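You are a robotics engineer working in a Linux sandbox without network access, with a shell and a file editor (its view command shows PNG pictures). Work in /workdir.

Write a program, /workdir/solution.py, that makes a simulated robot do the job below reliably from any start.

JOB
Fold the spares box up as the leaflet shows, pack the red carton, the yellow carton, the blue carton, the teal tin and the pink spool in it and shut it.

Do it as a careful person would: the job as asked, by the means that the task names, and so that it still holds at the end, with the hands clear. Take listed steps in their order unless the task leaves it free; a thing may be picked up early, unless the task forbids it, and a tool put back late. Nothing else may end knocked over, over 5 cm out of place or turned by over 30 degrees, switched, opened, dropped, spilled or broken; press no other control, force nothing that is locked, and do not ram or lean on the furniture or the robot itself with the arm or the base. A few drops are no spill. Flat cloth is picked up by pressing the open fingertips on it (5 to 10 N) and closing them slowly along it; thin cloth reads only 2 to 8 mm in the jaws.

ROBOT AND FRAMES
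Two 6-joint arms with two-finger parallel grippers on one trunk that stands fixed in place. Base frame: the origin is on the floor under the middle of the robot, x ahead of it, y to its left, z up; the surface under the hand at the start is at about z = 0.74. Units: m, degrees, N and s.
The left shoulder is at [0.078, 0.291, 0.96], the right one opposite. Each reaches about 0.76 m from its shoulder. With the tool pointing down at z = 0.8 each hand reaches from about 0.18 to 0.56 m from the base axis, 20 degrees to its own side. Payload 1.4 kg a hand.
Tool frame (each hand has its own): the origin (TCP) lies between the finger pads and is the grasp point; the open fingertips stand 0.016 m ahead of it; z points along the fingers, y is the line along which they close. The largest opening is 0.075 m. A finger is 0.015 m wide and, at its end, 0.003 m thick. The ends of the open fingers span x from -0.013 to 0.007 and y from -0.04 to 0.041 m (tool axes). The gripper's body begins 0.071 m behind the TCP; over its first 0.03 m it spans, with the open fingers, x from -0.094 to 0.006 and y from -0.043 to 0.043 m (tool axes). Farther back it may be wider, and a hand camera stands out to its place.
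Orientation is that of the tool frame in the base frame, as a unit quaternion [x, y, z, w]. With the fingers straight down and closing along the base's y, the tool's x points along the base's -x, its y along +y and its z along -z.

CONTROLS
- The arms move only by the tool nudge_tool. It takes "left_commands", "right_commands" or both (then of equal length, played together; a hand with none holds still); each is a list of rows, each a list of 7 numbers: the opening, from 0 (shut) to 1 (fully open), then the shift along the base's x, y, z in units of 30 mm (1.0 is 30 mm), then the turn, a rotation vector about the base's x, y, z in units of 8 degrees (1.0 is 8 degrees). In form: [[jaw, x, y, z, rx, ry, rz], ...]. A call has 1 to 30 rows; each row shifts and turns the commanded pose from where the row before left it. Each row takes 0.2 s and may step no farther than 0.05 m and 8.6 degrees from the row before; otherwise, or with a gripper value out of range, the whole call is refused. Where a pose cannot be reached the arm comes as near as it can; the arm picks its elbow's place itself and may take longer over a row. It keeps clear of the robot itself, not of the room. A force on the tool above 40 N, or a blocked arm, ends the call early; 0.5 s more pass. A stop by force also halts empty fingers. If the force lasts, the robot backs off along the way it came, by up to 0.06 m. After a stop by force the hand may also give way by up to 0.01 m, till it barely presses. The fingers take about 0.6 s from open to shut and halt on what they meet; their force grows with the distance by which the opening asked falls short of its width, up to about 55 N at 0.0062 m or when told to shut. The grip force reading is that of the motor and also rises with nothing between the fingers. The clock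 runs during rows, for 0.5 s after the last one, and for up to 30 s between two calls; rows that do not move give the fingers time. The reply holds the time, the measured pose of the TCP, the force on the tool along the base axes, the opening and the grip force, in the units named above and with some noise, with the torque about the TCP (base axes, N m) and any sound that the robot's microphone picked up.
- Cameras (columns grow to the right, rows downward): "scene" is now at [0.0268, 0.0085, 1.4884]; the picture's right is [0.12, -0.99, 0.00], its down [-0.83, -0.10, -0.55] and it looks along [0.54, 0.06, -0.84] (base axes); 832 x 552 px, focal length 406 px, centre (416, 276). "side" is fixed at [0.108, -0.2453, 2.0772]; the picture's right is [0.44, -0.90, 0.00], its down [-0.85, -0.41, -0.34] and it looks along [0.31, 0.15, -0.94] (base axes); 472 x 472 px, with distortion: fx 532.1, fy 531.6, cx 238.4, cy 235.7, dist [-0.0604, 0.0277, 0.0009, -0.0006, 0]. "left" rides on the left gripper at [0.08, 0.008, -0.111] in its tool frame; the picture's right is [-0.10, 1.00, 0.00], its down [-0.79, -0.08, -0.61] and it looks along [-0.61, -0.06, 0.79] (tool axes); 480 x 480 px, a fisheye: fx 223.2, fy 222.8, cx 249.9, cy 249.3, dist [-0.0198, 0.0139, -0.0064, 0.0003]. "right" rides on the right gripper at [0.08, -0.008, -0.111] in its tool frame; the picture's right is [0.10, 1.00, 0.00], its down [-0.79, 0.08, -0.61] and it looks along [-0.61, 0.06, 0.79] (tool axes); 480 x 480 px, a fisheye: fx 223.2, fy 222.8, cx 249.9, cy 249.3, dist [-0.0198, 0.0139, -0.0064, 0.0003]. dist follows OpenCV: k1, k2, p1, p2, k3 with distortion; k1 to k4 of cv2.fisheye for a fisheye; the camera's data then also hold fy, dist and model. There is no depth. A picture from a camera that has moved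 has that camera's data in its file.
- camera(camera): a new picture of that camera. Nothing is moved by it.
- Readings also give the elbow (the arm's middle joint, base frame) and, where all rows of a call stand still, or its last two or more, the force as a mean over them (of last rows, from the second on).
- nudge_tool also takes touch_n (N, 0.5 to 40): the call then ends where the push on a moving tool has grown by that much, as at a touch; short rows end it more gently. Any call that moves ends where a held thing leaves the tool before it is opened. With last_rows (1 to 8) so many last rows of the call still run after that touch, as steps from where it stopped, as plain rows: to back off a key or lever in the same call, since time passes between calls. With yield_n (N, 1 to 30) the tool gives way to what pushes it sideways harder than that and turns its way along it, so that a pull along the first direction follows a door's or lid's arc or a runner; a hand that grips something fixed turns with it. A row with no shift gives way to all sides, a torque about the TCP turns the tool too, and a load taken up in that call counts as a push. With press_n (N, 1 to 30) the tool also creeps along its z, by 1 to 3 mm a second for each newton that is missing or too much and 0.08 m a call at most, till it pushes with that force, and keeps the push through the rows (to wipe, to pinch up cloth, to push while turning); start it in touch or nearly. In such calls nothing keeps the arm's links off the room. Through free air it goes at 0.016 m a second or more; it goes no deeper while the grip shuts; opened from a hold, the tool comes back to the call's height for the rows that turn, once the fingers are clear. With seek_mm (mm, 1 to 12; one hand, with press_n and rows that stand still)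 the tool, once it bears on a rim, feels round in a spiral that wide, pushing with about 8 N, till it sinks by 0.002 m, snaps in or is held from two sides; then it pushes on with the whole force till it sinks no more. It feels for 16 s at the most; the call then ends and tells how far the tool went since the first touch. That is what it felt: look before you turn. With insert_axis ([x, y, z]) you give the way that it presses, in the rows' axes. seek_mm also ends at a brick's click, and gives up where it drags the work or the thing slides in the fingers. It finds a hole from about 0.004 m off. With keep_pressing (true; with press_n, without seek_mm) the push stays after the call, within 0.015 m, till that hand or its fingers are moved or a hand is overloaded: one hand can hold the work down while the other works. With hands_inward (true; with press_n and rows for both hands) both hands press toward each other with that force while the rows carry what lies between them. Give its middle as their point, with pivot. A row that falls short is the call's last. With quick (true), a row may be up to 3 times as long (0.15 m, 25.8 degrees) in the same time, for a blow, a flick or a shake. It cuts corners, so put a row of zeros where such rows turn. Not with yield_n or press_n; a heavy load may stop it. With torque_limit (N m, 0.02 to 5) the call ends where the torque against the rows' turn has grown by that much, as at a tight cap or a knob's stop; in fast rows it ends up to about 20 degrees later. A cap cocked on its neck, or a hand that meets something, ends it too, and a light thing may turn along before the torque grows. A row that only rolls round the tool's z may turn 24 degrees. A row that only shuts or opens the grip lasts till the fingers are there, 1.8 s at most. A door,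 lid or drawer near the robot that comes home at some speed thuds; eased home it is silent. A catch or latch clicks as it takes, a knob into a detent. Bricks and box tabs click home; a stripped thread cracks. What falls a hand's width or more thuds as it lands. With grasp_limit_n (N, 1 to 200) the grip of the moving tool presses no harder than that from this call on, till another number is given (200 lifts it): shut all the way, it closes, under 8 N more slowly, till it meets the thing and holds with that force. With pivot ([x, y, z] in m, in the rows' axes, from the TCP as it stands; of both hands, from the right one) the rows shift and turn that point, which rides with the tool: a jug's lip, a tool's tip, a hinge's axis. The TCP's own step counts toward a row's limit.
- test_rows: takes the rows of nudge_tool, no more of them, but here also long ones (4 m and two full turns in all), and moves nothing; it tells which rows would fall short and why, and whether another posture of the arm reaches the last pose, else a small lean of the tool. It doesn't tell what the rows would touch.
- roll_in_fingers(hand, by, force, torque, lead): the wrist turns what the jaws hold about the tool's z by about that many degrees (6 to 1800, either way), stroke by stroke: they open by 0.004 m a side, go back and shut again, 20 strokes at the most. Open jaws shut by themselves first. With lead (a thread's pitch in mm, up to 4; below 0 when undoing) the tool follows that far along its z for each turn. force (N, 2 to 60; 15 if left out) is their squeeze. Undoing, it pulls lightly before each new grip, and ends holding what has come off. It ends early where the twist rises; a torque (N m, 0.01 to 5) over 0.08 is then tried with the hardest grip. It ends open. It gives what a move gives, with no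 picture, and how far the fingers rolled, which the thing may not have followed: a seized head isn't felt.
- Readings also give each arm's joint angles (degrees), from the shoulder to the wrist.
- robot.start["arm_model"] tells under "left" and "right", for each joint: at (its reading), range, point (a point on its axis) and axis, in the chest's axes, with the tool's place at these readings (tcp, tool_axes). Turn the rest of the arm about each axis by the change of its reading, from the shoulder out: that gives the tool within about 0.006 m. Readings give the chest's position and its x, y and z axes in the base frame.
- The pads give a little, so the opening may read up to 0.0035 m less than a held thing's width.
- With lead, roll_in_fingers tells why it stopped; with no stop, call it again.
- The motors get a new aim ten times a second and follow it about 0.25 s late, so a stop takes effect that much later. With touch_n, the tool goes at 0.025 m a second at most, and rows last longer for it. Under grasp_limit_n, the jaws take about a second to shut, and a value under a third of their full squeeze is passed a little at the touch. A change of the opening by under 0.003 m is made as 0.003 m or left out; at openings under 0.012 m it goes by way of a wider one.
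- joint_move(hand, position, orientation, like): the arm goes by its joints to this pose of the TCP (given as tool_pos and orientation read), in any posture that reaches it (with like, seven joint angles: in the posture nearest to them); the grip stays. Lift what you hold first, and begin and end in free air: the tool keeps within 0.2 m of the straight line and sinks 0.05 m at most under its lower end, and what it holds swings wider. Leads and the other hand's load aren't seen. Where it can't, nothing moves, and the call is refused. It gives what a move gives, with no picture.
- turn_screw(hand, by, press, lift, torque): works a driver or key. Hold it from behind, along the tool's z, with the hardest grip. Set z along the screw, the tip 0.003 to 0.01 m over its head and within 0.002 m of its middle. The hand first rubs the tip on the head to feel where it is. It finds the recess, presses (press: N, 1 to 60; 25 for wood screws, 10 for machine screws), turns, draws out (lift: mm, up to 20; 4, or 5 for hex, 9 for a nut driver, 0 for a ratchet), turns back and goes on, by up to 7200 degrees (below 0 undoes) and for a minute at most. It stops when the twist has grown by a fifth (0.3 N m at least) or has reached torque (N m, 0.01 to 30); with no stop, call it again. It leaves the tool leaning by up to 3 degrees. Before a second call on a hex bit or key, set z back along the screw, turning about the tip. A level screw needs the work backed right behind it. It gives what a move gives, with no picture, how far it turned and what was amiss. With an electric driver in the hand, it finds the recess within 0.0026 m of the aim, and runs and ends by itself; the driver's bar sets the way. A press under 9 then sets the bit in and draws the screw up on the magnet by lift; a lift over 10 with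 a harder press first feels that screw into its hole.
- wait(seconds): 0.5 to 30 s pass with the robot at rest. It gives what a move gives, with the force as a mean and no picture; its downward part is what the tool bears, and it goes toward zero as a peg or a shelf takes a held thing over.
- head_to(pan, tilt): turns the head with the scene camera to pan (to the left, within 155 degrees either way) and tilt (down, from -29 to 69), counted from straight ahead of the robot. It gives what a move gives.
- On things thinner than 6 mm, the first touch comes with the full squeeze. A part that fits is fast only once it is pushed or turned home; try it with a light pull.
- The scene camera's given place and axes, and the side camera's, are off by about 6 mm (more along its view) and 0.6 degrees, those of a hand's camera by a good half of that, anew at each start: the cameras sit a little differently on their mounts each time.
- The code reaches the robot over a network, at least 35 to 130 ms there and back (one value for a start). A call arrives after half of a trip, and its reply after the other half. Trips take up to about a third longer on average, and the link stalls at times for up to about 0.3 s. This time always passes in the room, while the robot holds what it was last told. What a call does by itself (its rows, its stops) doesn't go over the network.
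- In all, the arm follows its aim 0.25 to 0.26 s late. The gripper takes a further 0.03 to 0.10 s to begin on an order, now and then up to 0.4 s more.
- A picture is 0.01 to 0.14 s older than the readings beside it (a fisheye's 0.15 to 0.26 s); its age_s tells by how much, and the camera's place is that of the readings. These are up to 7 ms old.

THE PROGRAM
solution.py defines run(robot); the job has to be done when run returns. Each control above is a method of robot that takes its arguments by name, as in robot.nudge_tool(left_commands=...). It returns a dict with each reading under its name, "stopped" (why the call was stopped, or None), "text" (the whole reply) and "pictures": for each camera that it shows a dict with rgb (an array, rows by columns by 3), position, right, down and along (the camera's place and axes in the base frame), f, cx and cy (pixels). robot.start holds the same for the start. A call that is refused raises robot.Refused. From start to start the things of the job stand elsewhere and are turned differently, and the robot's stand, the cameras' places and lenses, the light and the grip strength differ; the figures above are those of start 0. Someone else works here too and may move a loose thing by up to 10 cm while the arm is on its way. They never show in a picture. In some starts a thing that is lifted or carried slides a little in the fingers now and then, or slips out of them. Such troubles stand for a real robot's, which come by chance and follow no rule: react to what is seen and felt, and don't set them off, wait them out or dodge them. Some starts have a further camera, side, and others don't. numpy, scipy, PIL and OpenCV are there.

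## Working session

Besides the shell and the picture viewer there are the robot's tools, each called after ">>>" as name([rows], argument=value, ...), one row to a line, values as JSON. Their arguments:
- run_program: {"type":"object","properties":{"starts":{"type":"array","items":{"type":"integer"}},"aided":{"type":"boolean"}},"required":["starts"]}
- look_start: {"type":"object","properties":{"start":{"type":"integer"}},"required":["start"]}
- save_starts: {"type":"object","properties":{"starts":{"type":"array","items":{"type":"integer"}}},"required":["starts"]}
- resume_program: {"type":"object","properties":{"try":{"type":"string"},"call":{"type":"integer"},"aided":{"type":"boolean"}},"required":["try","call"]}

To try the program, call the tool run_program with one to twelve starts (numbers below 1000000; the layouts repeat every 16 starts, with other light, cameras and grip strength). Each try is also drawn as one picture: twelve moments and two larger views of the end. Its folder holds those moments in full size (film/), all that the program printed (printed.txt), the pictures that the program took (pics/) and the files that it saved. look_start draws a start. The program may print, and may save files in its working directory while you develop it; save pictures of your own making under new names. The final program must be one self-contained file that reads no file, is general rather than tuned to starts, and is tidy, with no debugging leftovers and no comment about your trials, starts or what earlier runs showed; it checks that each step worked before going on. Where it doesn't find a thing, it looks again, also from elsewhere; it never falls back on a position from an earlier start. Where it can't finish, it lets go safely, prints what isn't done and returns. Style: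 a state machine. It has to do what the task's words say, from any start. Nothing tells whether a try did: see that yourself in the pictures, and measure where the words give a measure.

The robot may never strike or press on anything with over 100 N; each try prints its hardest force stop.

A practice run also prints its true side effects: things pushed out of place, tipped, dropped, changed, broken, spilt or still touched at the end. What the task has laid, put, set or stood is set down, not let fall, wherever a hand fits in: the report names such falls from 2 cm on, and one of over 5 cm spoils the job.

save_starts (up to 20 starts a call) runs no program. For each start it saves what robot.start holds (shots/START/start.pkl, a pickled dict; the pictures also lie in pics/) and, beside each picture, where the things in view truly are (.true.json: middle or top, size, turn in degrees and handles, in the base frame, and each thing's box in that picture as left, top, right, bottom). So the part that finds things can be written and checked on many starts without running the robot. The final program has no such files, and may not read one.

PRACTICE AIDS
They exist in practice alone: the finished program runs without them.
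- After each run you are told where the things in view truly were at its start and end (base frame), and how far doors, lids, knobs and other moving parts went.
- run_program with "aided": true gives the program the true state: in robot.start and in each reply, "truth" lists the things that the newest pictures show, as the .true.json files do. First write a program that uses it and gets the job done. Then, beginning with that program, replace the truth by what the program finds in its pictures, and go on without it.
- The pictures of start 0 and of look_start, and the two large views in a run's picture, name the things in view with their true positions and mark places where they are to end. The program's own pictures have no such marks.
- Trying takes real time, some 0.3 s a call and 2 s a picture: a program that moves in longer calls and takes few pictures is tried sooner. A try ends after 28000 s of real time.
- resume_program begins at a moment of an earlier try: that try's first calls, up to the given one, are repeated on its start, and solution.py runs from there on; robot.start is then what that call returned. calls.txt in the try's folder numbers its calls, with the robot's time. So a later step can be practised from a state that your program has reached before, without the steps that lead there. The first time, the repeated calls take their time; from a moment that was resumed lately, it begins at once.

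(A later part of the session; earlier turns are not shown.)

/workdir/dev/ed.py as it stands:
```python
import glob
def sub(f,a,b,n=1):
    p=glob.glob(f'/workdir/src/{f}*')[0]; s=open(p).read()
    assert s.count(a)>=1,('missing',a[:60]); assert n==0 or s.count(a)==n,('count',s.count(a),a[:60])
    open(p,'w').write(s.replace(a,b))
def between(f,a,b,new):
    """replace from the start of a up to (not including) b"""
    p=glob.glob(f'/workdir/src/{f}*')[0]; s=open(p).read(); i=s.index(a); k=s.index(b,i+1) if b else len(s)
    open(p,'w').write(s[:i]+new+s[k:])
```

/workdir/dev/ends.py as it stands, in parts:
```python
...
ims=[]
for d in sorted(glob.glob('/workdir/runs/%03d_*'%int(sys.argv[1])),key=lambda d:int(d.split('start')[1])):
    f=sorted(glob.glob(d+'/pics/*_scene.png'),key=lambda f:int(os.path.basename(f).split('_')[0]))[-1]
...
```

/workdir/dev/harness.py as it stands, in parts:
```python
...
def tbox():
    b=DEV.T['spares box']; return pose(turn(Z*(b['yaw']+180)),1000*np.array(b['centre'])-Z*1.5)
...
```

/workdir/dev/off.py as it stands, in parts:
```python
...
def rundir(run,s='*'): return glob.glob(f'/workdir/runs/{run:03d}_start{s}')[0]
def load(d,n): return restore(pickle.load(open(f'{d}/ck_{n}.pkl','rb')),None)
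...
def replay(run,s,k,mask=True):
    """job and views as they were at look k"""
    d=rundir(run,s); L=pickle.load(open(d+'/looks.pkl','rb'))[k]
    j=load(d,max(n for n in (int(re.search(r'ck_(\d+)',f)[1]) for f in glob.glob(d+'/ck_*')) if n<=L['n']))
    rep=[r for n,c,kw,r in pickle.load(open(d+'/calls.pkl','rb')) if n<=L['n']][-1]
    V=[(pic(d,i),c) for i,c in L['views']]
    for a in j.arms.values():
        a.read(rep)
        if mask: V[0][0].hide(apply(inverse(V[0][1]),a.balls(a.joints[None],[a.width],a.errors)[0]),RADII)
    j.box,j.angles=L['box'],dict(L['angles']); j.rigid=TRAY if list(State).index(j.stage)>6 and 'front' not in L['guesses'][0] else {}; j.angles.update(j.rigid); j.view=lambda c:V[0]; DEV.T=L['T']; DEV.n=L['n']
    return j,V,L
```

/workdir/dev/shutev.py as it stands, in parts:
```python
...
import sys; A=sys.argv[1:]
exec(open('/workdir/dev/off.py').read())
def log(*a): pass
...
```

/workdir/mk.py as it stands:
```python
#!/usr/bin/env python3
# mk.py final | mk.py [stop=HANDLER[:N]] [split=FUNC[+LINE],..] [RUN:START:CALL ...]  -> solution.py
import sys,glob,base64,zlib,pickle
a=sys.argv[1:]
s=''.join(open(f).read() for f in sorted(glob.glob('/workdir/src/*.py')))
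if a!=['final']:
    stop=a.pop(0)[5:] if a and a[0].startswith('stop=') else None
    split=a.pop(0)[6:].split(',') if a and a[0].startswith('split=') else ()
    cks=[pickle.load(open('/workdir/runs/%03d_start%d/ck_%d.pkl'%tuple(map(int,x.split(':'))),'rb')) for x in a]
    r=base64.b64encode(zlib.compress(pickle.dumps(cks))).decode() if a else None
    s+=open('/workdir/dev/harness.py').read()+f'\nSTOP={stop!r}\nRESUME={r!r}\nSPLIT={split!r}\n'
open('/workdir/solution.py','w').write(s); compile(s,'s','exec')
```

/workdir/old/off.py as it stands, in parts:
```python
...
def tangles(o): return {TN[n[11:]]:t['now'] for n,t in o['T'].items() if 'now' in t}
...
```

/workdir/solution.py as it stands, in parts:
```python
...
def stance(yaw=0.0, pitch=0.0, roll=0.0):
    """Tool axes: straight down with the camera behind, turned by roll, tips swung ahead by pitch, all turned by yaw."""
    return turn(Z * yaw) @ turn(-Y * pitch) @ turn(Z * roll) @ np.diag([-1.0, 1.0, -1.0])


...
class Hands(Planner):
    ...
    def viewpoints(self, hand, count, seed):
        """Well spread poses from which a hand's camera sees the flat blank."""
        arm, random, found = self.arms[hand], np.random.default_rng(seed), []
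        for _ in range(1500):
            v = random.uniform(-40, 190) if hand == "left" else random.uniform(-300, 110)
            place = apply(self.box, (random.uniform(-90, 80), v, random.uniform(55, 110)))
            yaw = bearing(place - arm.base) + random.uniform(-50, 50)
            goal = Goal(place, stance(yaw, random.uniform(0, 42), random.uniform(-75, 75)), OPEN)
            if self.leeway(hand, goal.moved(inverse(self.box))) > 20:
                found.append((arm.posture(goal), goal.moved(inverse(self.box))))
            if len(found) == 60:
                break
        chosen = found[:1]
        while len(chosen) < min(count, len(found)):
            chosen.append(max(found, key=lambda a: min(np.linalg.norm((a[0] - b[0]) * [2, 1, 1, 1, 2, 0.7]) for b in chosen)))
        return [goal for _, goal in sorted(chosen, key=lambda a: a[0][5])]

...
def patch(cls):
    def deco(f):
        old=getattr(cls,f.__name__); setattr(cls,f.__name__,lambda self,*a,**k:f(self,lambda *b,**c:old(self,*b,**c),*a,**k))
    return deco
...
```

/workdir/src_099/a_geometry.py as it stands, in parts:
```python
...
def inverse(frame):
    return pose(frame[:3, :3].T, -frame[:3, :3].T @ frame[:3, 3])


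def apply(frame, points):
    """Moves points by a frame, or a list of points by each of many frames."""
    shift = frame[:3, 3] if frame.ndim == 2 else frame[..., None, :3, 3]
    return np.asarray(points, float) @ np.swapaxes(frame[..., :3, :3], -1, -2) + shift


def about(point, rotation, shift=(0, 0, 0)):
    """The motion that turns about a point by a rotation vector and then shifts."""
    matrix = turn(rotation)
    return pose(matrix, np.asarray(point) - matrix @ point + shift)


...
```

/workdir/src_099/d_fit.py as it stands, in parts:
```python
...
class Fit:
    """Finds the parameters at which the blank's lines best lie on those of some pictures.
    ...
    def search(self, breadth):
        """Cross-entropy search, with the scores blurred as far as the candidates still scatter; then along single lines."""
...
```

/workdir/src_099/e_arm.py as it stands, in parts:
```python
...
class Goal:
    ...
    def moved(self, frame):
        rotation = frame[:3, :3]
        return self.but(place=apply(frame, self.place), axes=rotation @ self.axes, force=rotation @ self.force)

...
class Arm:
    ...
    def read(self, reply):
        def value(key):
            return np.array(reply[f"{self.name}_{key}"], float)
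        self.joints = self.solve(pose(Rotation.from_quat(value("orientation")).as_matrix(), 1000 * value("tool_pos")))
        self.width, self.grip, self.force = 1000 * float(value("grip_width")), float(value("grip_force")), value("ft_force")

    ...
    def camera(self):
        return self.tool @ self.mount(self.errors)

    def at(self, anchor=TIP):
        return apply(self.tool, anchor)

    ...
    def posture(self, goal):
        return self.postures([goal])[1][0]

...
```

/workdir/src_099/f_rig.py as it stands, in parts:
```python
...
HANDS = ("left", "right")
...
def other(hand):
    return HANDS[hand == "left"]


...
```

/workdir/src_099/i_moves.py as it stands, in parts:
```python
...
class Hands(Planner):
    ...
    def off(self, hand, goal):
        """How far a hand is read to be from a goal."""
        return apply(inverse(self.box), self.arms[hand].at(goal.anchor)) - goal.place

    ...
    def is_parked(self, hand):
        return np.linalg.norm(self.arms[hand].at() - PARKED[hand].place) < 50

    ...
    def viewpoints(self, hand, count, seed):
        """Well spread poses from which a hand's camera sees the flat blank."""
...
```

```bash
cd /workdir && cat > /tmp/t2.py <<'E'
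import sys; A=sys.argv[1:]
exec(open('/workdir/dev/off.py').read())
r,s=int(A[0]),int(A[1])
for k in map(int,A[2:]):
    j,V,L=replay(r,s,k); p,c=V[1]
    hand=min(HANDS,key=lambda h:np.linalg.norm(j.arms[h].camera[:3,3]-c[:3,3])); arm=j.arms[hand]
    B=L['after']; cam=inverse(B)@c; tip=apply(inverse(B),arm.at()); ang={**L['angles'],**tangles(L['T'])}
    f=Fit([p],lambda x:([about(tip,x[:3],x[3:])@cam],ang),[2,2,2,8,8,6],passes=((40,1.0),(20,.4),(6,0),(4,0)))
    print(k,hand,'tip',tip,'J',arm.joints,'fit',f.x,f.matched,round(f.share,2))
E
python3 /tmp/t2.py 99 37 9 12 17 22 27 32 37 42; grep -h " cal " runs/099_*/log.txt | cut -c1-200 | sed 's/np.float64//'
```

```text
9 right tip [120.9  -1.2   9.7] J [ 12.4  65.   53.6  60.6  -1.4 -72. ] fit [ 0.6  0.4  0.4 -5.  -0.6 -4.5] 61 0.75
12 right tip [134.6 -15.5  18.9] J [ -6.   70.9  45.5  70.9 -17.   89.4] fit [-0.4  0.4 -0.3 -9.1 -3.3 -3.8] 78 0.77
17 right tip [137.  -16.1  20.9] J [ -5.9  71.3  44.2  72.9 -16.4  89.3] fit [-0.3  0.4 -0.1 -9.8 -1.7 -3.8] 79 0.76
22 right tip [132.4 -17.2  21. ] J [ -6.4  69.4  48.8  71.2 -17.5  88.2] fit [-0.3  0.5 -0.  -8.  -1.3 -3.1] 83 0.75
27 right tip [124.5 -10.8  22.1] J [ -4.1  69.2  48.   74.6 -13.8  90.2] fit [-0.1  0.3 -0.1 -7.2 -2.4 -3.3] 82 0.78
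32 right tip [134.1 -18.9  24.8] J [ -6.   67.9  50.6  73.  -15.6  88.5] fit [-0.1  0.4 -0.1 -7.2 -0.8 -3.5] 93 0.87
37 right tip [130.5  -3.4  18.3] J [ 2.9 63.6 55.7 71.2  1.2 96.1] fit [ 0.3  0.2 -0.1 -4.3 -0.7 -1. ] 72 0.78
42 right tip [134.3 -10.7  24.4] J [-1.1 61.3 60.7 69.2 -6.3 91.9] fit [ 0.  -0.  -0.1 -2.5 -0.2 -1.6] 78 0.85
# 29 cal left True (12, (0.9)) [-0.3  0.9  1.  -0.8 -0.2 -2.7  0.1 -0.  -0.1 -0.2 -1.1 -0.2  0.2 -1.5 -0.2  6.9 -4.   9.1]
# 55 cal right True (12, (0.99)) [-0.9  1.3  1.1 -4.9 -1.1  4.1 -0.3  0.1  0.2  1.4 -2.7 -3.3 -0.2 -1.7 -0.1 -9.5 -7.8 14.4]
# 27 cal left True (11, (1.41)) [ -0.5   1.4   0.9  -5.2  -1.3   3.3   0.3   0.   -0.4  -1.7   3.9   6.   -0.1  -1.1   0.3 -14.9  -0.7  16.5]
# 53 cal right True (12, (0.93)) [-0.   0.5  0.9  1.  -1.  -1.3  0.   0.1 -0.1  0.6  2.1  4.4 -0.1 -0.7  0.2  9.4 -0.6  5.8]
# 30 cal left True (12, (0.83)) [-0.6  1.1  0.1 -2.7 -1.3 -0.5  0.4  0.1  0.2 -1.4 -1.3  3.8  0.1 -1.   0.1 -5.9 -2.7  9. ]
# 56 cal right True (12, (0.95)) [-0.2  0.4  0.7  0.1 -0.5  1.  -0.1  0.   0.1  3.7  3.9 -4.3 -0.1 -0.8  0.2  6.  -4.9  5.7]
# 29 cal left True (12, (0.9)) [-0.7  0.7  0.3 -1.1 -1.8 -2.   0.1  0.1  0.1 -6.7  3.4 -4.5 -0.2 -1.  -0.1 -0.1 -3.6  8.2]
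# 55 cal right True (12, (0.71)) [-1.3  0.4  0.1  1.  -3.5 -3.7 -0.   0.  -0.  -0.6  1.8  0.9 -0.3 -0.8 -0.1  5.3 -4.3  1.9]
# 29 cal left True (12, (0.66)) [ 0.2  0.8  0.1 -1.6 -0.7 -0.3  0.3 -0.1  0.5 -3.   2.   0.4  0.5 -0.4  0.1 -1.2 -0.1  5.2]
# 55 cal right True (12, (0.82)) [ 0.6  1.1  0.8 -0.1  1.6 -1.7  0.3  0.6 -0.2  0.8  2.9  0.9  0.2 -1.3  0.3 13.8  3.  10.5]
# 29 cal left True (12, (0.89)) [-0.3  1.1  0.9 -1.  -0.2 -2.4  0.2 -0.2 -0.3  1.5  2.9 -1.2  0.2 -1.3 -0.4 14.1 -3.5 10. ]
# 55 cal right True (12, (0.94)) [-1.   1.4  0.9 -4.7 -1.1  4.3 -0.1  0.1  0.  -2.3 -0.5 -0.1 -0.2 -1.6 -0.1 -2.  -7.1 13.5]
# 29 cal left True (12, (0.72)) [-0.2  0.5  0.9 -0.  -0.1 -2.4 -0.  -0.2 -0.3 -3.   5.1 -6.9 -0.  -0.8 -0.4  4.   7.2  6.3]
# 55 cal right True (12, (0.84)) [-0.1  0.5  1.4  3.4  0.3  0.2  0.3 -0.2 -0.1  0.1  1.9 -1.1  0.3 -1.   0.1 19.9  6.4  6.5]
# 29 cal left True (12, (0.7)) [-0.2  0.6  0.3  0.7 -1.2 -0.9  0.4 -0.3 -0.4  2.  -1.3 -0.2  0.2 -0.7 -0.3  9.  -1.6  3.6]
# 55 cal right True (12, (0.85)) [-0.6  0.6  1.1  2.2 -1.2 -2.  -0.1 -0.1  0.2  0.9  2.4  0.2 -0.1 -1.1  0.1 20.3  0.8  5.6]
# 29 cal left True (12, (0.91)) [-0.   0.7  0.6  1.8 -0.9 -0.2  0.2  0.2 -0.3  2.6 -1.6 -5.1  0.  -0.8 -0.3  9.2  0.7  5.2]
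# 55 cal right True (12, (0.92)) [-0.2  1.1  1.  -2.1 -1.7  1.6  0.5 -0.  -0.2  2.3  0.2 -5.2 -0.1 -1.5  0.1  1.  -3.6 11.9]
# 29 cal left True (12, (0.83)) [-0.3  0.7  0.1 -2.6 -0.9  0.2  0.4  0.3  0.1  1.5  2.6  2.4 -0.3 -0.7  0.2 -6.5 -1.5  7.7]
# 55 cal right True (12, (0.86)) [-0.1 -0.2  0.7  2.7 -0.6 -1.6 -0.1 -0.3 -0.2  0.2 -0.8  4.3 -0.5 -0.4  0.3 16.7 -3.3 -1.4]
# 29 cal left True (12, (1.07)) [-0.1  1.3  0.   2.5 -0.1  3.1  0.2 -0.  -0.1  1.3 -1.9  0.6 -0.2 -0.9 -0.4 16.5 -4.8  7.6]
# 55 cal right True (12, (0.87)) [-0.   0.4  0.8  1.8  2.4 -1.  -0.2 -0.1 -0.  -0.3 -1.2 11.7  0.1 -0.7  0.1 10.6  3.5  4.2]
# 25 cal left True (10, (0.87)) [ 1.6  0.9  0.4 -2.6  4.7 -2.2 -0.  -0.1  0.3 -1.1  4.2  0.5  0.5 -1.   0.3 -9.6 16.1  5.3]
# 51 cal right True (12, (0.82)) [ 0.5  1.4  0.7 -1.1 -0.4 -3.  -0.1 -0.   0.1 -0.3 -0.5 -5.2  0.  -1.4  0.   6.2  7.5 11.9]
```

```bash
cd /workdir && cat > dev/camerr.py <<'E'
# camerr.py RUN : free camera fits for all hand views of the tray phase -> /tmp/camerr_RUN.pkl
import sys; A=sys.argv[1:]
exec(open('/workdir/dev/off.py').read())
r=int(A[0]); out=[]
for d in sorted(glob.glob('/workdir/runs/%03d_*'%r)):
    s=int(d.split('start')[1])
    for k,L in enumerate(pickle.load(open(d+'/looks.pkl','rb'))):
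        if len(L['views'])<2 or L['angles']['front']>20: continue
        j,V,L=replay(r,s,k,mask=False); p,c=V[1]
        hand=min(HANDS,key=lambda h:np.linalg.norm(j.arms[h].camera[:3,3]-c[:3,3])); arm=j.arms[hand]
        if np.linalg.norm(arm.camera[:3,3]-c[:3,3])>3: continue
        B=L['after']; cam=inverse(B)@c; tip=apply(inverse(B),arm.at()); ang={**L['angles'],**tangles(L['T'])}
        f=Fit([p],lambda x:([about(tip,x[:3],x[3:])@cam],ang),[2,2,2,8,8,6],passes=((30,1.0),(15,.4),(6,0),(4,0)))
        out.append(dict(s=s,k=k,hand=hand,tip=arm.at(),J=arm.joints,x=f.x,m=f.matched,share=f.share,B=B,TB=tbox(),cam=f.cameras[0],held=not j.is_parked(other(hand)),r=np.linalg.norm((arm.at()-arm.base)[:2])))
pickle.dump(out,open(f'/tmp/camerr_{r}.pkl','wb'))
E
(python3 dev/camerr.py 99 & python3 dev/camerr.py 97; wait) 2>&1 | tail -3
cat > /tmp/t3.py <<'E'
import pickle,numpy as np
np.set_printoptions(precision=1,suppress=True,linewidth=200)
D=[d for r in (97,99) for d in pickle.load(open(f'/tmp/camerr_{r}.pkl','rb')) if d['share']>0.7]
for h in ('left','right'):
  for lo,hi in ((20,50),(50,60),(60,70),(70,85),(85,100),(100,120),(120,175)):
    X=np.array([d['x'] for d in D if d['hand']==h and lo<=d['J'][2]<hi])
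    if len(X): print(h,'J3',lo,hi,len(X),'mean',X.mean(0),'sd',X.std(0))
for d in sorted(D,key=lambda d:-np.linalg.norm(d['x'][3:]))[:25]: print(d['s'],d['k'],d['hand'],d['tip'],d['J'],d['x'],d['m'],round(d['share'],2),d['held'])
E
python3 /tmp/t3.py
```

```text
left J3 20 50 40 mean [-0.1 -0.   0.   0.5  0.4 -1. ] sd [0.2 0.2 0.2 2.  1.1 1.9]
left J3 50 60 7 mean [ 0.  -0.1 -0.   0.3 -0.3 -0.2] sd [0.2 0.2 0.1 1.1 0.9 0.4]
left J3 60 70 25 mean [ 0.  -0.1  0.   0.   0.3 -0.2] sd [0.1 0.2 0.3 1.  0.7 0.6]
left J3 70 85 48 mean [-0.1 -0.1 -0.   0.2  0.2 -0. ] sd [0.1 0.2 0.2 0.7 0.6 0.5]
left J3 85 100 27 mean [ 0.  -0.2 -0.1  0.5 -0.3  0. ] sd [0.2 0.3 0.2 0.8 0.7 0.8]
left J3 100 120 19 mean [-0.  -0.2  0.   0.1  0.1  0. ] sd [0.2 0.2 0.2 0.8 0.9 0.8]
left J3 120 175 11 mean [-0.2 -0.1 -0.1  0.2  0.8  0.1] sd [0.2 0.1 0.1 0.6 1.  1. ]
right J3 20 50 41 mean [ 0.1 -0.1 -0.1 -1.  -0.9 -0.6] sd [0.7 0.4 0.3 3.  2.2 1.7]
right J3 50 60 17 mean [ 0.1  0.1  0.  -1.6 -0.5 -1.1] sd [0.5 0.3 0.2 2.6 1.  1.7]
right J3 60 70 14 mean [ 0.2 -0.1 -0.1 -0.1 -0.3 -0.6] sd [0.3 0.4 0.3 1.6 0.7 1.6]
right J3 70 85 22 mean [-0.1  0.1 -0.1  0.2 -0.4 -0.7] sd [0.2 0.3 0.3 1.1 1.4 1. ]
right J3 85 100 43 mean [-0.1  0.1 -0.1  0.7 -0.5 -0.4] sd [0.3 0.3 0.3 1.3 1.5 1.1]
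right J3 100 120 48 mean [-0.  -0.1  0.   0.8 -0.5  0.6] sd [0.3 0.3 0.3 1.2 1.6 1.3]
right J3 120 175 134 mean [-0.  -0.2  0.   1.1 -0.2  0.8] sd [0.4 0.4 0.3 1.4 1.3 1.4]
37 17 right [ 546.5 -248.9  760.9] [ -5.9  71.3  44.2  72.9 -16.4  89.3] [-0.3  0.4 -0.1 -9.8 -1.7 -3.8] 79 0.76 True
37 12 right [ 549.9 -247.9  758.9] [ -6.   70.9  45.5  70.9 -17.   89.4] [-0.4  0.4 -0.3 -9.1 -3.3 -3.8] 78 0.77 True
37 22 right [ 537.4 -248.4  761. ] [ -6.4  69.4  48.8  71.2 -17.5  88.2] [-0.3  0.5 -0.  -8.  -1.3 -3.1] 83 0.75 True
18 4 left [544.6 -36.  783.3] [-29.3  72.6  34.6  50.1  23.   32.8] [ 0.1  0.5  0.3  5.6  3.4 -5.3] 118 0.78 False
34 4 left [541.4 -34.  785.5] [-29.5  72.6  34.1  51.3  22.8  33. ] [ 0.1  0.4  0.3  4.5  3.  -6.3] 125 0.85 False
37 27 right [ 525.5 -240.5  762.1] [ -4.1  69.2  48.   74.6 -13.8  90.2] [-0.1  0.3 -0.1 -7.2 -2.4 -3.3] 82 0.78 True
18 4 left [543.6 -33.6 787. ] [-29.3  71.7  35.5  50.5  22.7  33. ] [ 0.1  0.4  0.2  5.4  3.  -5.4] 117 0.76 False
37 32 right [ 524.2 -249.5  764.8] [ -6.   67.9  50.6  73.  -15.6  88.5] [-0.1  0.4 -0.1 -7.2 -0.8 -3.5] 93 0.87 True
47 31 right [ 533.1 -128.1  803.4] [ 20.5  68.2  34.4  70.4  -4.1 -11.7] [-0.1  0.5 -0.5 -0.9 -7.4 -1.2] 54 0.81 True
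37 9 right [ 545.3 -231.3  749.7] [ 12.4  65.   53.6  60.6  -1.4 -72. ] [ 0.6  0.4  0.4 -5.  -0.6 -4.5] 61 0.75 False
19 25 right [536.1 -72.2 801.9] [ 25.6  65.   41.3  60.1  -5.  -12.8] [-0.1 -0.4 -0.4 -3.5 -5.2  1.6] 46 0.85 True
43 16 right [ 546.9 -173.1  758.9] [  5.4  69.9  44.2  71.1 -11.5  91.3] [-0.4 -0.1 -0.4 -4.4 -4.6 -1.3] 79 0.94 True
40 17 right [ 319.8 -164.1  809.1] [ 32.4  13.1 125.8  33.   -5.7 -48.6] [ 1.1  0.5  0.6  6.1 -2.  -0.1] 84 0.87 False
43 31 right [ 510.6 -123.   800.5] [21.  62.6 46.4 66.4 -3.8 -2.1] [-0.3  0.3 -0.3 -1.2 -6.1  1.5] 55 0.81 True
18 29 left [446.2  41.3 809.4] [-29.9  68.1  34.4  80.5   1.8 -27.1] [ 0.1  0.2  0.1  5.   0.1 -3.7] 118 0.88 False
17 7 right [ 367.6 -161.4  810.2] [ 27.9  27.5 106.1  46.7  -6.7 -67.7] [ 0.6  0.5  0.8  5.1 -3.2  1.3] 94 0.78 False
40 30 right [296.6 -98.6 801. ] [  44.6   16.4  123.2   39.8   -9.8 -105.2] [-0.8  0.1  0.5  3.3 -0.8  4.6] 43 0.88 True
16 22 right [ 313.1 -216.   809.4] [ 14.9  12.1 128.2  41.3   6.6  95.5] [-0.5  0.4 -0.3  4.8  2.8  0.6] 83 0.81 False
47 32 right [ 441.9 -244.4  809.1] [ 10.2  31.6  99.2  41.5  -8.5 -48.1] [ 0.1  0.1 -0.2  4.3 -3.1  1.1] 80 0.83 False
37 14 right [ 540.8 -229.8  754.8] [ 12.7  63.1  56.1  59.9  -1.4 -71.9] [ 0.1 -0.  -0.  -4.7 -1.1 -2.4] 63 0.78 False
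35 19 right [ 288.3 -246.8  803.4] [  1.8   1.7 143.4  32.9  -1.1  86.2] [-0.1 -1.7 -0.   0.3 -1.3 -5.2] 62 0.79 True
47 4 left [ 486.  -213.   786.8] [-49.4  71.6  39.3  25.1   7.6   4.8] [ 0.   0.1 -0.4 -5.  -1.5 -0.6] 100 0.85 False
17 25 right [488.5 -47.6 813.3] [ 25.6  64.3  41.4  81.4  -2.6 108.2] [ 0.4  0.   0.3  4.7  2.4 -0.6] 58 0.75 True
34 29 left [443.3  41.3 809.2] [-30.8  68.6  33.6  80.9   1.6 -21.1] [ 0.3  0.4  0.1  3.6  0.8 -3.7] 129 0.91 False
41 34 right [ 453.8 -231.7  809.7] [   3.    41.8   84.6   63.8  -27.8 -108.9] [-0.1 -0.3  0.2  2.2 -4.6  0.2] 76 0.8 False
```

```bash
cd /workdir && cat > /tmp/t4.py <<'E'
exec(open('/workdir/dev/off.py').read())
for s in (37,17,47):
    d=rundir(99,s); cks=sorted(int(re.search(r'ck_(\d+)',f)[1]) for f in glob.glob(d+'/ck_*'))
    j=load(d,cks[2]); arm=j.arms['right']
    G=j.viewpoints('right',12,1); J=np.array([arm.posture(g.moved(j.box)) for g in G])
    print(s,J.min(0),J.max(0))
    if s==37: print(np.c_[J,[g.place for g in G]])
E
python3 /tmp/t4.py; cat src/h_plan.py
```

```text
37 [-49.6  -3.8  75.3   3.1 -28.1 -68.9] [ 26.1  46.6 145.1  52.2  24.   99.6]
[[ -33.6   29.    98.9   45.5   -0.1  -68.9  -58.2 -286.1   92.1]
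 [  23.1   33.7   96.    45.8   -2.6  -65.   -21.7   95.6   71.2]
 [   7.6   -3.8  145.1    6.2  -22.5  -55.7  -81.2   41.6  100.5]
 [  -9.2   46.6   75.3   48.8   -9.3  -33.3   71.6  -90.2   62.9]
 [  26.1   27.4  106.3   30.9   24.    -6.9  -18.1   66.8   87.4]
 [ -26.2   37.    91.6   34.3   21.1   -3.5   -0.1 -283.8   80.3]
 [   1.2   31.8  105.3   14.1  -28.1   31.1   45.4   91.2   91.9]
 [ -17.4   20.2  120.9    3.1   -7.6   35.1   46.  -106.2   90.4]
 [ -49.6   13.1  126.6    9.4  -20.4   37.3  -54.3 -262.4  109.5]
 [   8.4   22.1  109.4   26.2    5.    57.4   17.5   55.6   99.6]
 [ -19.2   41.1   85.9   52.2    0.1   68.5   26.5 -123.9   63.6]
 [ -16.6    5.   131.2   21.7   13.7   99.6  -30.3 -135.5  108.6]]
17 [-22.8   6.   62.9   6.2 -27.4 -85.2] [ 38.5  53.4 133.7  55.7  23.7  99.6]
47 [-55.5  -9.   93.4  -0.1 -28.5 -67.6] [ 31.2  36.2 149.5  45.1  24.2  99.6]
# ---------------------------------------------------------------- choosing postures and routes

DECK_EDGE, DECK_TOP, SHOULDER_RADIUS, SHOULDER_TOP = 169.0, 875.0, 62.0, 1050.0
KEEP_OUT = 140.0  # the robot lets no arm be aimed nearer to its foot
RIMS = [np.vstack([np.linspace(a, b, 1 + int(np.linalg.norm(b - a) / 40), endpoint=False)
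                   for a, b in zip(panel.outline, np.roll(panel.outline, -1, axis=0))]) for panel in PANELS.values()]


def excess(value):
    return np.maximum(value, 0)


def body_gap(points, foot=90):
    """How far points are from the robot's deck, its shoulders and a radius about the feet of its arms."""
    x, y, z = np.moveaxis(points, -1, 0)
    radius = np.hypot(x - 60, np.abs(y) - 300)
    out = np.array([np.minimum(np.maximum(x - DECK_EDGE, np.abs(y) - 436), radius - foot), radius - SHOULDER_RADIUS])
    up = np.array([z - DECK_TOP, z - SHOULDER_TOP])
    return (np.hypot(excess(out), excess(up)) - np.sqrt(excess(-out) * excess(-up))).min(0)


def block_gap(points, blocks):
    """How far points are from the nearest of some blocks, each a frame with its least and greatest corner."""
    gap = np.full(points.shape[:-1], 999.0)
    for frame, least, greatest in blocks:
        local = apply(inverse(frame), points)
        out = np.maximum(least - local, local - greatest)
        gap = np.minimum(gap, np.sqrt((excess(out) ** 2).sum(-1)) + np.minimum(out.max(-1), 0))
    return gap


def arm_gap(left, right):
    return (np.linalg.norm(left[:, :, None] - right[:, None], axis=-1) - RADII - RADII[:, None]).min((1, 2))


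def descend(residuals, x):
    """Damped Gauss-Newton steps toward the least sum of squares."""
    misfit = residuals(x)
    for _ in range(25):
        slopes = np.array([(residuals(x + step) - misfit) / 0.01 for step in 0.01 * np.eye(len(x))])
        tries = [x] + [x - share * np.linalg.solve(slopes @ slopes.T + damping * np.eye(len(x)), slopes @ misfit)
                       for damping, share in ((0.1, 1), (1, 0.5), (10, 1), (10, 0.25), (200, 1), (200, 0.1), (4000, 1))]
        before = misfit @ misfit
        x, misfit = min(((each, residuals(each)) for each in tries), key=lambda pair: pair[1] @ pair[1])
        if misfit @ misfit > 0.99 * before - 0.03:
            break
    return x


class Plan:
    def __init__(self, values, box, cost, fault):
        self.values, self.box, self.cost, self.fault = values, box, cost, fault


class Planner(Watch):
    """Chooses how the hands stand for a step, where the box should lie for it, and ways through the air."""

    def __init__(self, robot):
        super().__init__(robot)
        self.packed = []

    def raised_panels(self, moving=()):
        frames = panel_frames(self.angles)
        return [(frames[name], vec(*panel.corners.min(0), 0), vec(*panel.corners.max(0), CARD)) for name, panel in PANELS.items()
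                if name not in family(moving) and apply(frames[name], panel.outline)[:, 2].max() > 12]

    def spare_blocks(self, but):
        return [(seen.frame, -vec(*seen.size[:2] / 2, 99), seen.size * (0.5, 0.5, 1))
                for name, seen in self.spares.items() if name not in but]

    def hand_faults(self, paths, box, panels, spares):
        """By how much the hands' goals come too near the joints' limits, the robot, the table and what is on it."""
        faults, balls, caution = {}, [], 7 * min(self.rig.shortfalls, 4)
        for hand in filter(paths.get, HANDS):
            arm, goals = self.arms[hand], [goal.moved(box) for goal in paths[hand]]
            joints, aims = arm.postures(goals)
            openings = [goal.opening for goal in goals]
            true, aimed = arm.balls(joints, openings, arm.errors), arm.balls(aims, openings, 0 * arm.errors)
            balls.append((true, aimed))
            over = arm.joints_for(goals[0].but(Z * excess(TABLE_Z + 75 - goals[0].place[2])).tool)
            gap = np.min([block_gap(apply(inverse(box), true), panels), block_gap(true, spares), self.table.gap(true)], axis=0) - RADII
            faults.update({
                (hand, "over"): excess([6 - room(over)]),
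                (hand, "joints"): excess(9 - np.minimum(room(joints), room(aims) + 4)),
                (hand, "nod"): 1.5 * excess(joints[:, 3] + arm.errors[3] + 6 - NOD_STOP),
                (hand, "give"): 0.1 * excess(np.linalg.norm(aimed[:, -1] - true[:, -1], axis=1) - 0.8 * FARTHEST_AIM),
                (hand, "body"): 0.5 * excess(np.maximum(12 - body_gap(true), 15 + caution - body_gap(aimed, KEEP_OUT)) + RADII).max(1),
                (hand, "table"): 0.5 * excess(TABLE_Z + 18 - (true[..., 2] - RADII)[:, :-10].min(1)),
                (hand, "things"): 0.5 * excess(np.maximum(14 - gap[:, :-10].min(1), 5 - gap[:, -10:].min(1)))})
        for kind, (left, right) in enumerate(zip(*balls)) if len(balls) == 2 else ():
            faults["arms", kind] = 0.25 * excess(32 + caution - arm_gap(left, right))
        faults["edge"] = 0.5 * excess(self.table.edge + 18 - apply(box, paths.get("on table", [(0, 0, 0)]))[:, 0])
        return faults

    def box_faults(self, way, rim, rising, margin):
        """By how much the box, at the end of a way or on it, comes too near the robot, the table's ends and other things."""
        points, (x, y, _) = apply(way, rim), apply(way[-1], [(0, 60, 0), (0, -90, 0), (0, 0, 0)]).T
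        gaps = vec(x.min() - self.table.edge - 78, self.table.left - 90 - y.max(), y[2] - self.table.right)
        around = np.min([np.where(rising, body_gap(points), 99), self.table.gap(points),
                         block_gap(points, self.spare_blocks(self.packed)) - 12], axis=0).min(1)
        return 0.8 * excess(np.r_[margin - gaps, margin - around[-1], -around[:-1]])

    def choose(self, make, values, options=((),), moving=(), freedom=(), also_at=(), hint=None):
        """The best plan for make(*option, *values), which gives the hands' goals in the box frame.

        Each value is given as (usual, leeway), and so are the box's x, y and yaw in freedom if it may be moved.
        The search begins at the hint, an earlier plan, if there is one.
        """
        home, count = self.box, len(values)
        usual, leeway = np.array([*values, *freedom], float).T
        panels, frames = self.raised_panels(moving), panel_frames(self.angles)
        spares = self.spare_blocks([*moving, *self.packed] if freedom or also_at else moving)
        rim = np.vstack([apply(frames[name], points) for name, points in zip(NAMES, RIMS)])
        rising = (rim[:, 2] > 12) | np.repeat([name in family(moving) for name in NAMES], [len(points) for points in RIMS])

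        def residuals(x, option):
            chosen = usual + leeway * x
            self.box = slid(pose(position=Z * TABLE_Z), *chosen[count:]) if freedom else home
            paths = make(*option, *chosen[:count])
            faults = [fault for box in (self.box, *also_at) for fault in self.hand_faults(paths, box, panels, spares).values()]
            if not also_at:
                faults.append(self.box_faults(slide(home, self.box, 4 if freedom else 1), rim, rising, 10 * bool(freedom)))
            return np.concatenate([x, x ** 3 / 4, [paths.get("toll", 0)], *faults])

        def size(start):
            return np.linalg.norm(residuals(*start))
        random, plans = np.random.default_rng(0), []
        spread = np.r_[np.full(count, 0.6), np.full(len(freedom), 0.9)]
        draws = [0 * spread, *random.normal(0, spread, (70 if freedom else 12, len(spread)))]
        ranked = sorted((sorted(((x, option) for x in draws), key=size) for option in options), key=lambda starts: size(starts[0]))
        starts = [starts[rank] for rank in range(8) for starts in ranked[:6]][:16 if freedom else 8]
        if hint:
            starts.insert(0, ((hint.values[-count:] - usual) / leeway, hint.values[:-count]))
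        for x, option in starts:
            x = descend(lambda x: residuals(x, option), x)
            misfit = residuals(x, option)
            plans.append(Plan((*option, *(usual + leeway * x)[:count]), self.box, misfit @ misfit / 2, misfit[2 * len(x) + 1:].max()))
            if min(plan.cost for plan in plans) < 0.6 * len(plans):
                break
        self.box = home
        return min(plans, key=lambda plan: plan.cost)

    def margins(self, hand, joints, opening):
        """By how much postures of an arm are clear enough for a flight, in each of several respects."""
        arm, mate, openings = self.arms[hand], self.arms[other(hand)], np.full(len(joints), opening)
        true, aimed, panels = arm.balls(joints, openings, arm.errors), arm.balls(joints, openings, 0 * arm.errors), self.raised_panels()
        gaps = [body_gap(aimed, KEEP_OUT) - 15, self.table.gap(true) - 14,
                block_gap(apply(inverse(self.box), true), panels) - 14, true[..., 2] - TABLE_Z - (66 if panels else 40)]
        apart = np.minimum(arm_gap(true, mate.balls(mate.joints[None], [mate.width], mate.errors)),
                           arm_gap(aimed, mate.balls(mate.aim[None], [mate.width], 0 * mate.errors)))
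        return np.array([*(gaps - RADII).min(-1), 3 * (room(joints) - 3), 2 * (apart - 30)])

    def leeway(self, hand, goal):
        """By how much a hand at a goal in the box frame is clear enough for a flight."""
        return self.margins(hand, self.arms[hand].posture(goal.moved(self.box))[None], goal.opening).min()

    def above(self, hand, goal):
        """The lowest place straight over a goal from which the hand can fly."""
        goals = [goal.slack(Z * lift) for lift in range(0, 130, 6)]
        joints = self.arms[hand].postures([each.moved(self.box) for each in goals])[0]
        return goals[(np.minimum(self.margins(hand, joints, goal.opening).min(0), 5) - np.arange(len(goals))).argmax()]

    def route(self, hand, goal):
        """Goals in the base frame by way of which an arm's joints get clear to a goal."""
        arm, random = self.arms[hand], np.random.default_rng(self.rig.shortfalls)
        straight, opening = np.linspace(arm.aim, arm.posture(goal), 4), max(goal.opening, arm.width)
        ends = np.minimum(self.margins(hand, straight[[0, -1]], opening) - 3, 0)
        needed = ends @ [np.interp(np.arange(36), (2, 14), (1, 0)), np.interp(np.arange(36), (21, 33), (0, 1))]
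        best, shortfall = straight, np.full(36, np.inf)
        for attempt in range(250):
            way = best + random.normal(0, random.uniform(2, 18), (4, 6)) * vec(0, 1, 1, 0)[:, None] * (attempt > 0)
            joints = np.vstack([np.linspace(a, b, 12) for a, b in zip(way, way[1:])])
            short = excess(needed - self.margins(hand, joints, opening)).max(0)
            if short @ short < shortfall @ shortfall:
                best, shortfall = way, short
            if shortfall.max() < 2:
                break
        if shortfall.max() > 16:
            raise Cramped(f"no free way for the {hand} hand")
        tools = arm.true_tool(best[1:3], arm.errors)
        return [Goal(apply(tool, TIP), tool[:3, :3], goal.opening) for tool in tools] + [goal]
```

```bash
cd /workdir && python3 - <<'E'
exec(open('dev/ed.py').read())
sub('i_','(random.uniform(-90, 80), v, random.uniform(55, 110))','(random.uniform(-110, 150), v, random.uniform(55, 110))')
sub('i_','stance(yaw, random.uniform(0, 42), random.uniform(-75, 75))','stance(yaw, random.uniform(-15, 42), random.uniform(-80, 80))')
sub('i_','if len(found) == 60:','if len(found) == 100:')
E
cat > /tmp/t4.py <<'E'
exec(open('/workdir/dev/off.py').read())
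for s in (37,17,47,23,18):
    d=rundir(99,s); cks=sorted(int(re.search(r'ck_(\d+)',f)[1]) for f in glob.glob(d+'/ck_*'))
    for h,k in zip(HANDS,(1,2)):
        j=load(d,cks[k]); arm=j.arms[h]; t=time.time()
        G=j.viewpoints(h,12,1); J=np.array([arm.posture(g.moved(j.box)) for g in G])
        print(s,h,J.min(0),J.max(0),np.sort(J[:,2])[:4],round(time.time()-t,1))
E
python3 /tmp/t4.py; cat src/c_picture.py | head -40
./mk.py stop=sides && cat >> solution.py <<'E'
@patch(Hands)
def viewpoints(self,old,hand,count,seed): return old(hand,22,seed)
@patch(Arm)
def calibrate(self,old,views,marks):
    pickle.dump((views,marks[1:],marks[0].index),open(f'views_{self.name}.pkl','wb')); return old(views,marks)
E
```

```text
37 left [-64.5  34.5  33.9  10.9 -26.2 -97. ] [-41.8  70.5  94.5  72.   22.5  98.9] [33.9 34.5 37.2 48.7] 2.3
37 right [ -49.6   -6.9   48.2    8.1  -26.9 -100.2] [ 15.7  57.9 147.2  74.7  24.3 103.7] [48.2 59.3 79.3 89.6] 0.3
17 left [-61.7  27.6  35.9   0.3 -26.6 -97.8] [-26.9  62.8 112.8  75.3  21.6 103.9] [35.9 40.9 53.3 53.3] 0.7
17 right [ -22.9    4.3   39.7    6.7  -26.3 -105.5] [ 30.2  61.3 136.   72.7  21.8 100.5] [39.7 40.8 70.6 79.2] 0.3
47 left [-69.2  31.2  34.6   4.5 -26.4 -97.3] [-34.7  69.9 101.1  64.4  29.2  98.7] [34.6 35.  45.9 50.9] 1.3
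47 right [ -55.5  -11.9   45.7    9.4  -27.2 -100.4] [ 25.3  61.1 151.2  77.5  25.4  96.7] [45.7 48.8 91.  94.8] 0.3
23 left [ -60.6   30.9   36.2    1.3  -26.5 -100.7] [-40.1  67.3 110.7  75.   22.7 100. ] [36.2 37.9 38.8 42.5] 0.6
23 right [ -39.2  -11.6   89.5   -8.2  -28.2 -100.9] [ 41.6  38.9 153.   59.3  32.3 101.4] [89.5 97.3 97.4 98.7] 0.4
18 left [-56.3  22.7  34.8  -2.4 -26.7 -98.2] [-19.7  65.5 120.4  66.1  21.6 103.7] [34.8 51.3 64.4 68.6] 0.6
18 right [-14.6  10.9  37.8  13.2 -27.4 -62.9] [ 34.4  66.7 125.7  76.7  23.8 101.8] [37.8 40.  41.6 55.5] 0.4
# ---------------------------------------------------------------- pictures

class Picture:
    """A camera's picture with its lens and its pose as the robot reads it."""

    def __init__(self, data):
        self.rgb = np.ascontiguousarray(data["rgb"])
        axes = np.array([data["right"], data["down"], data["along"]], float).T
        self.pose = pose(Rotation.from_matrix(axes).as_matrix(), 1000 * np.asarray(data["position"], float))
        self.focal = vec(data["f"], data.get("fy", data["f"]))
        self.centre = vec(data["cx"], data["cy"]) - 0.5
        self.fisheye = data.get("model") == "fisheye"
        self.dist = np.asarray(data.get("dist", np.zeros(5)), float)
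        red, green, blue = np.moveaxis(np.log(self.rgb.astype(np.float32) + 4), 2, 0)
        self.open = np.pad(np.ones_like(red[4:-4, 4:-4]), 4)
        # brightness, yellowness and redness; light and shade add to the first alone
        self.tones = np.dstack([(red + green + blue) / 3, (red + green) / 2 - blue, red - green])

    def pixels(self, points):
        """Where points given in the camera's own frame show."""
        x, y, z = np.moveaxis(points, -1, 0)
        k = self.dist
        if self.fisheye:
            radius = np.hypot(x, y) + 1e-9
            angle = np.arctan2(radius, z)
            gain = angle * np.polyval([k[3], k[2], k[1], k[0], 1], np.minimum(angle, 1.5) ** 2) / radius
            u, v = x * gain, y * gain
        else:
            a, b = x / np.maximum(z, 1), y / np.maximum(z, 1)
            r2 = a * a + b * b
            gain = np.polyval([k[4], k[1], k[0], 1], r2)
            u = a * gain + 2 * k[2] * a * b + k[3] * (r2 + 2 * a * a)
            v = b * gain + 2 * k[3] * a * b + k[2] * (r2 + 2 * b * b)
        return np.stack([u, v], -1) * self.focal + self.centre

    def hide(self, centres, radii):
        """Leaves out what lies behind some balls, which are given in the camera's frame."""
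        for (column, row), radius in zip(self.pixels(centres), self.focal[0] * radii / np.maximum(centres[:, 2], 100)):
            cv2.circle(self.open, (int(column), int(row)), int(radius), 0, -1)
```

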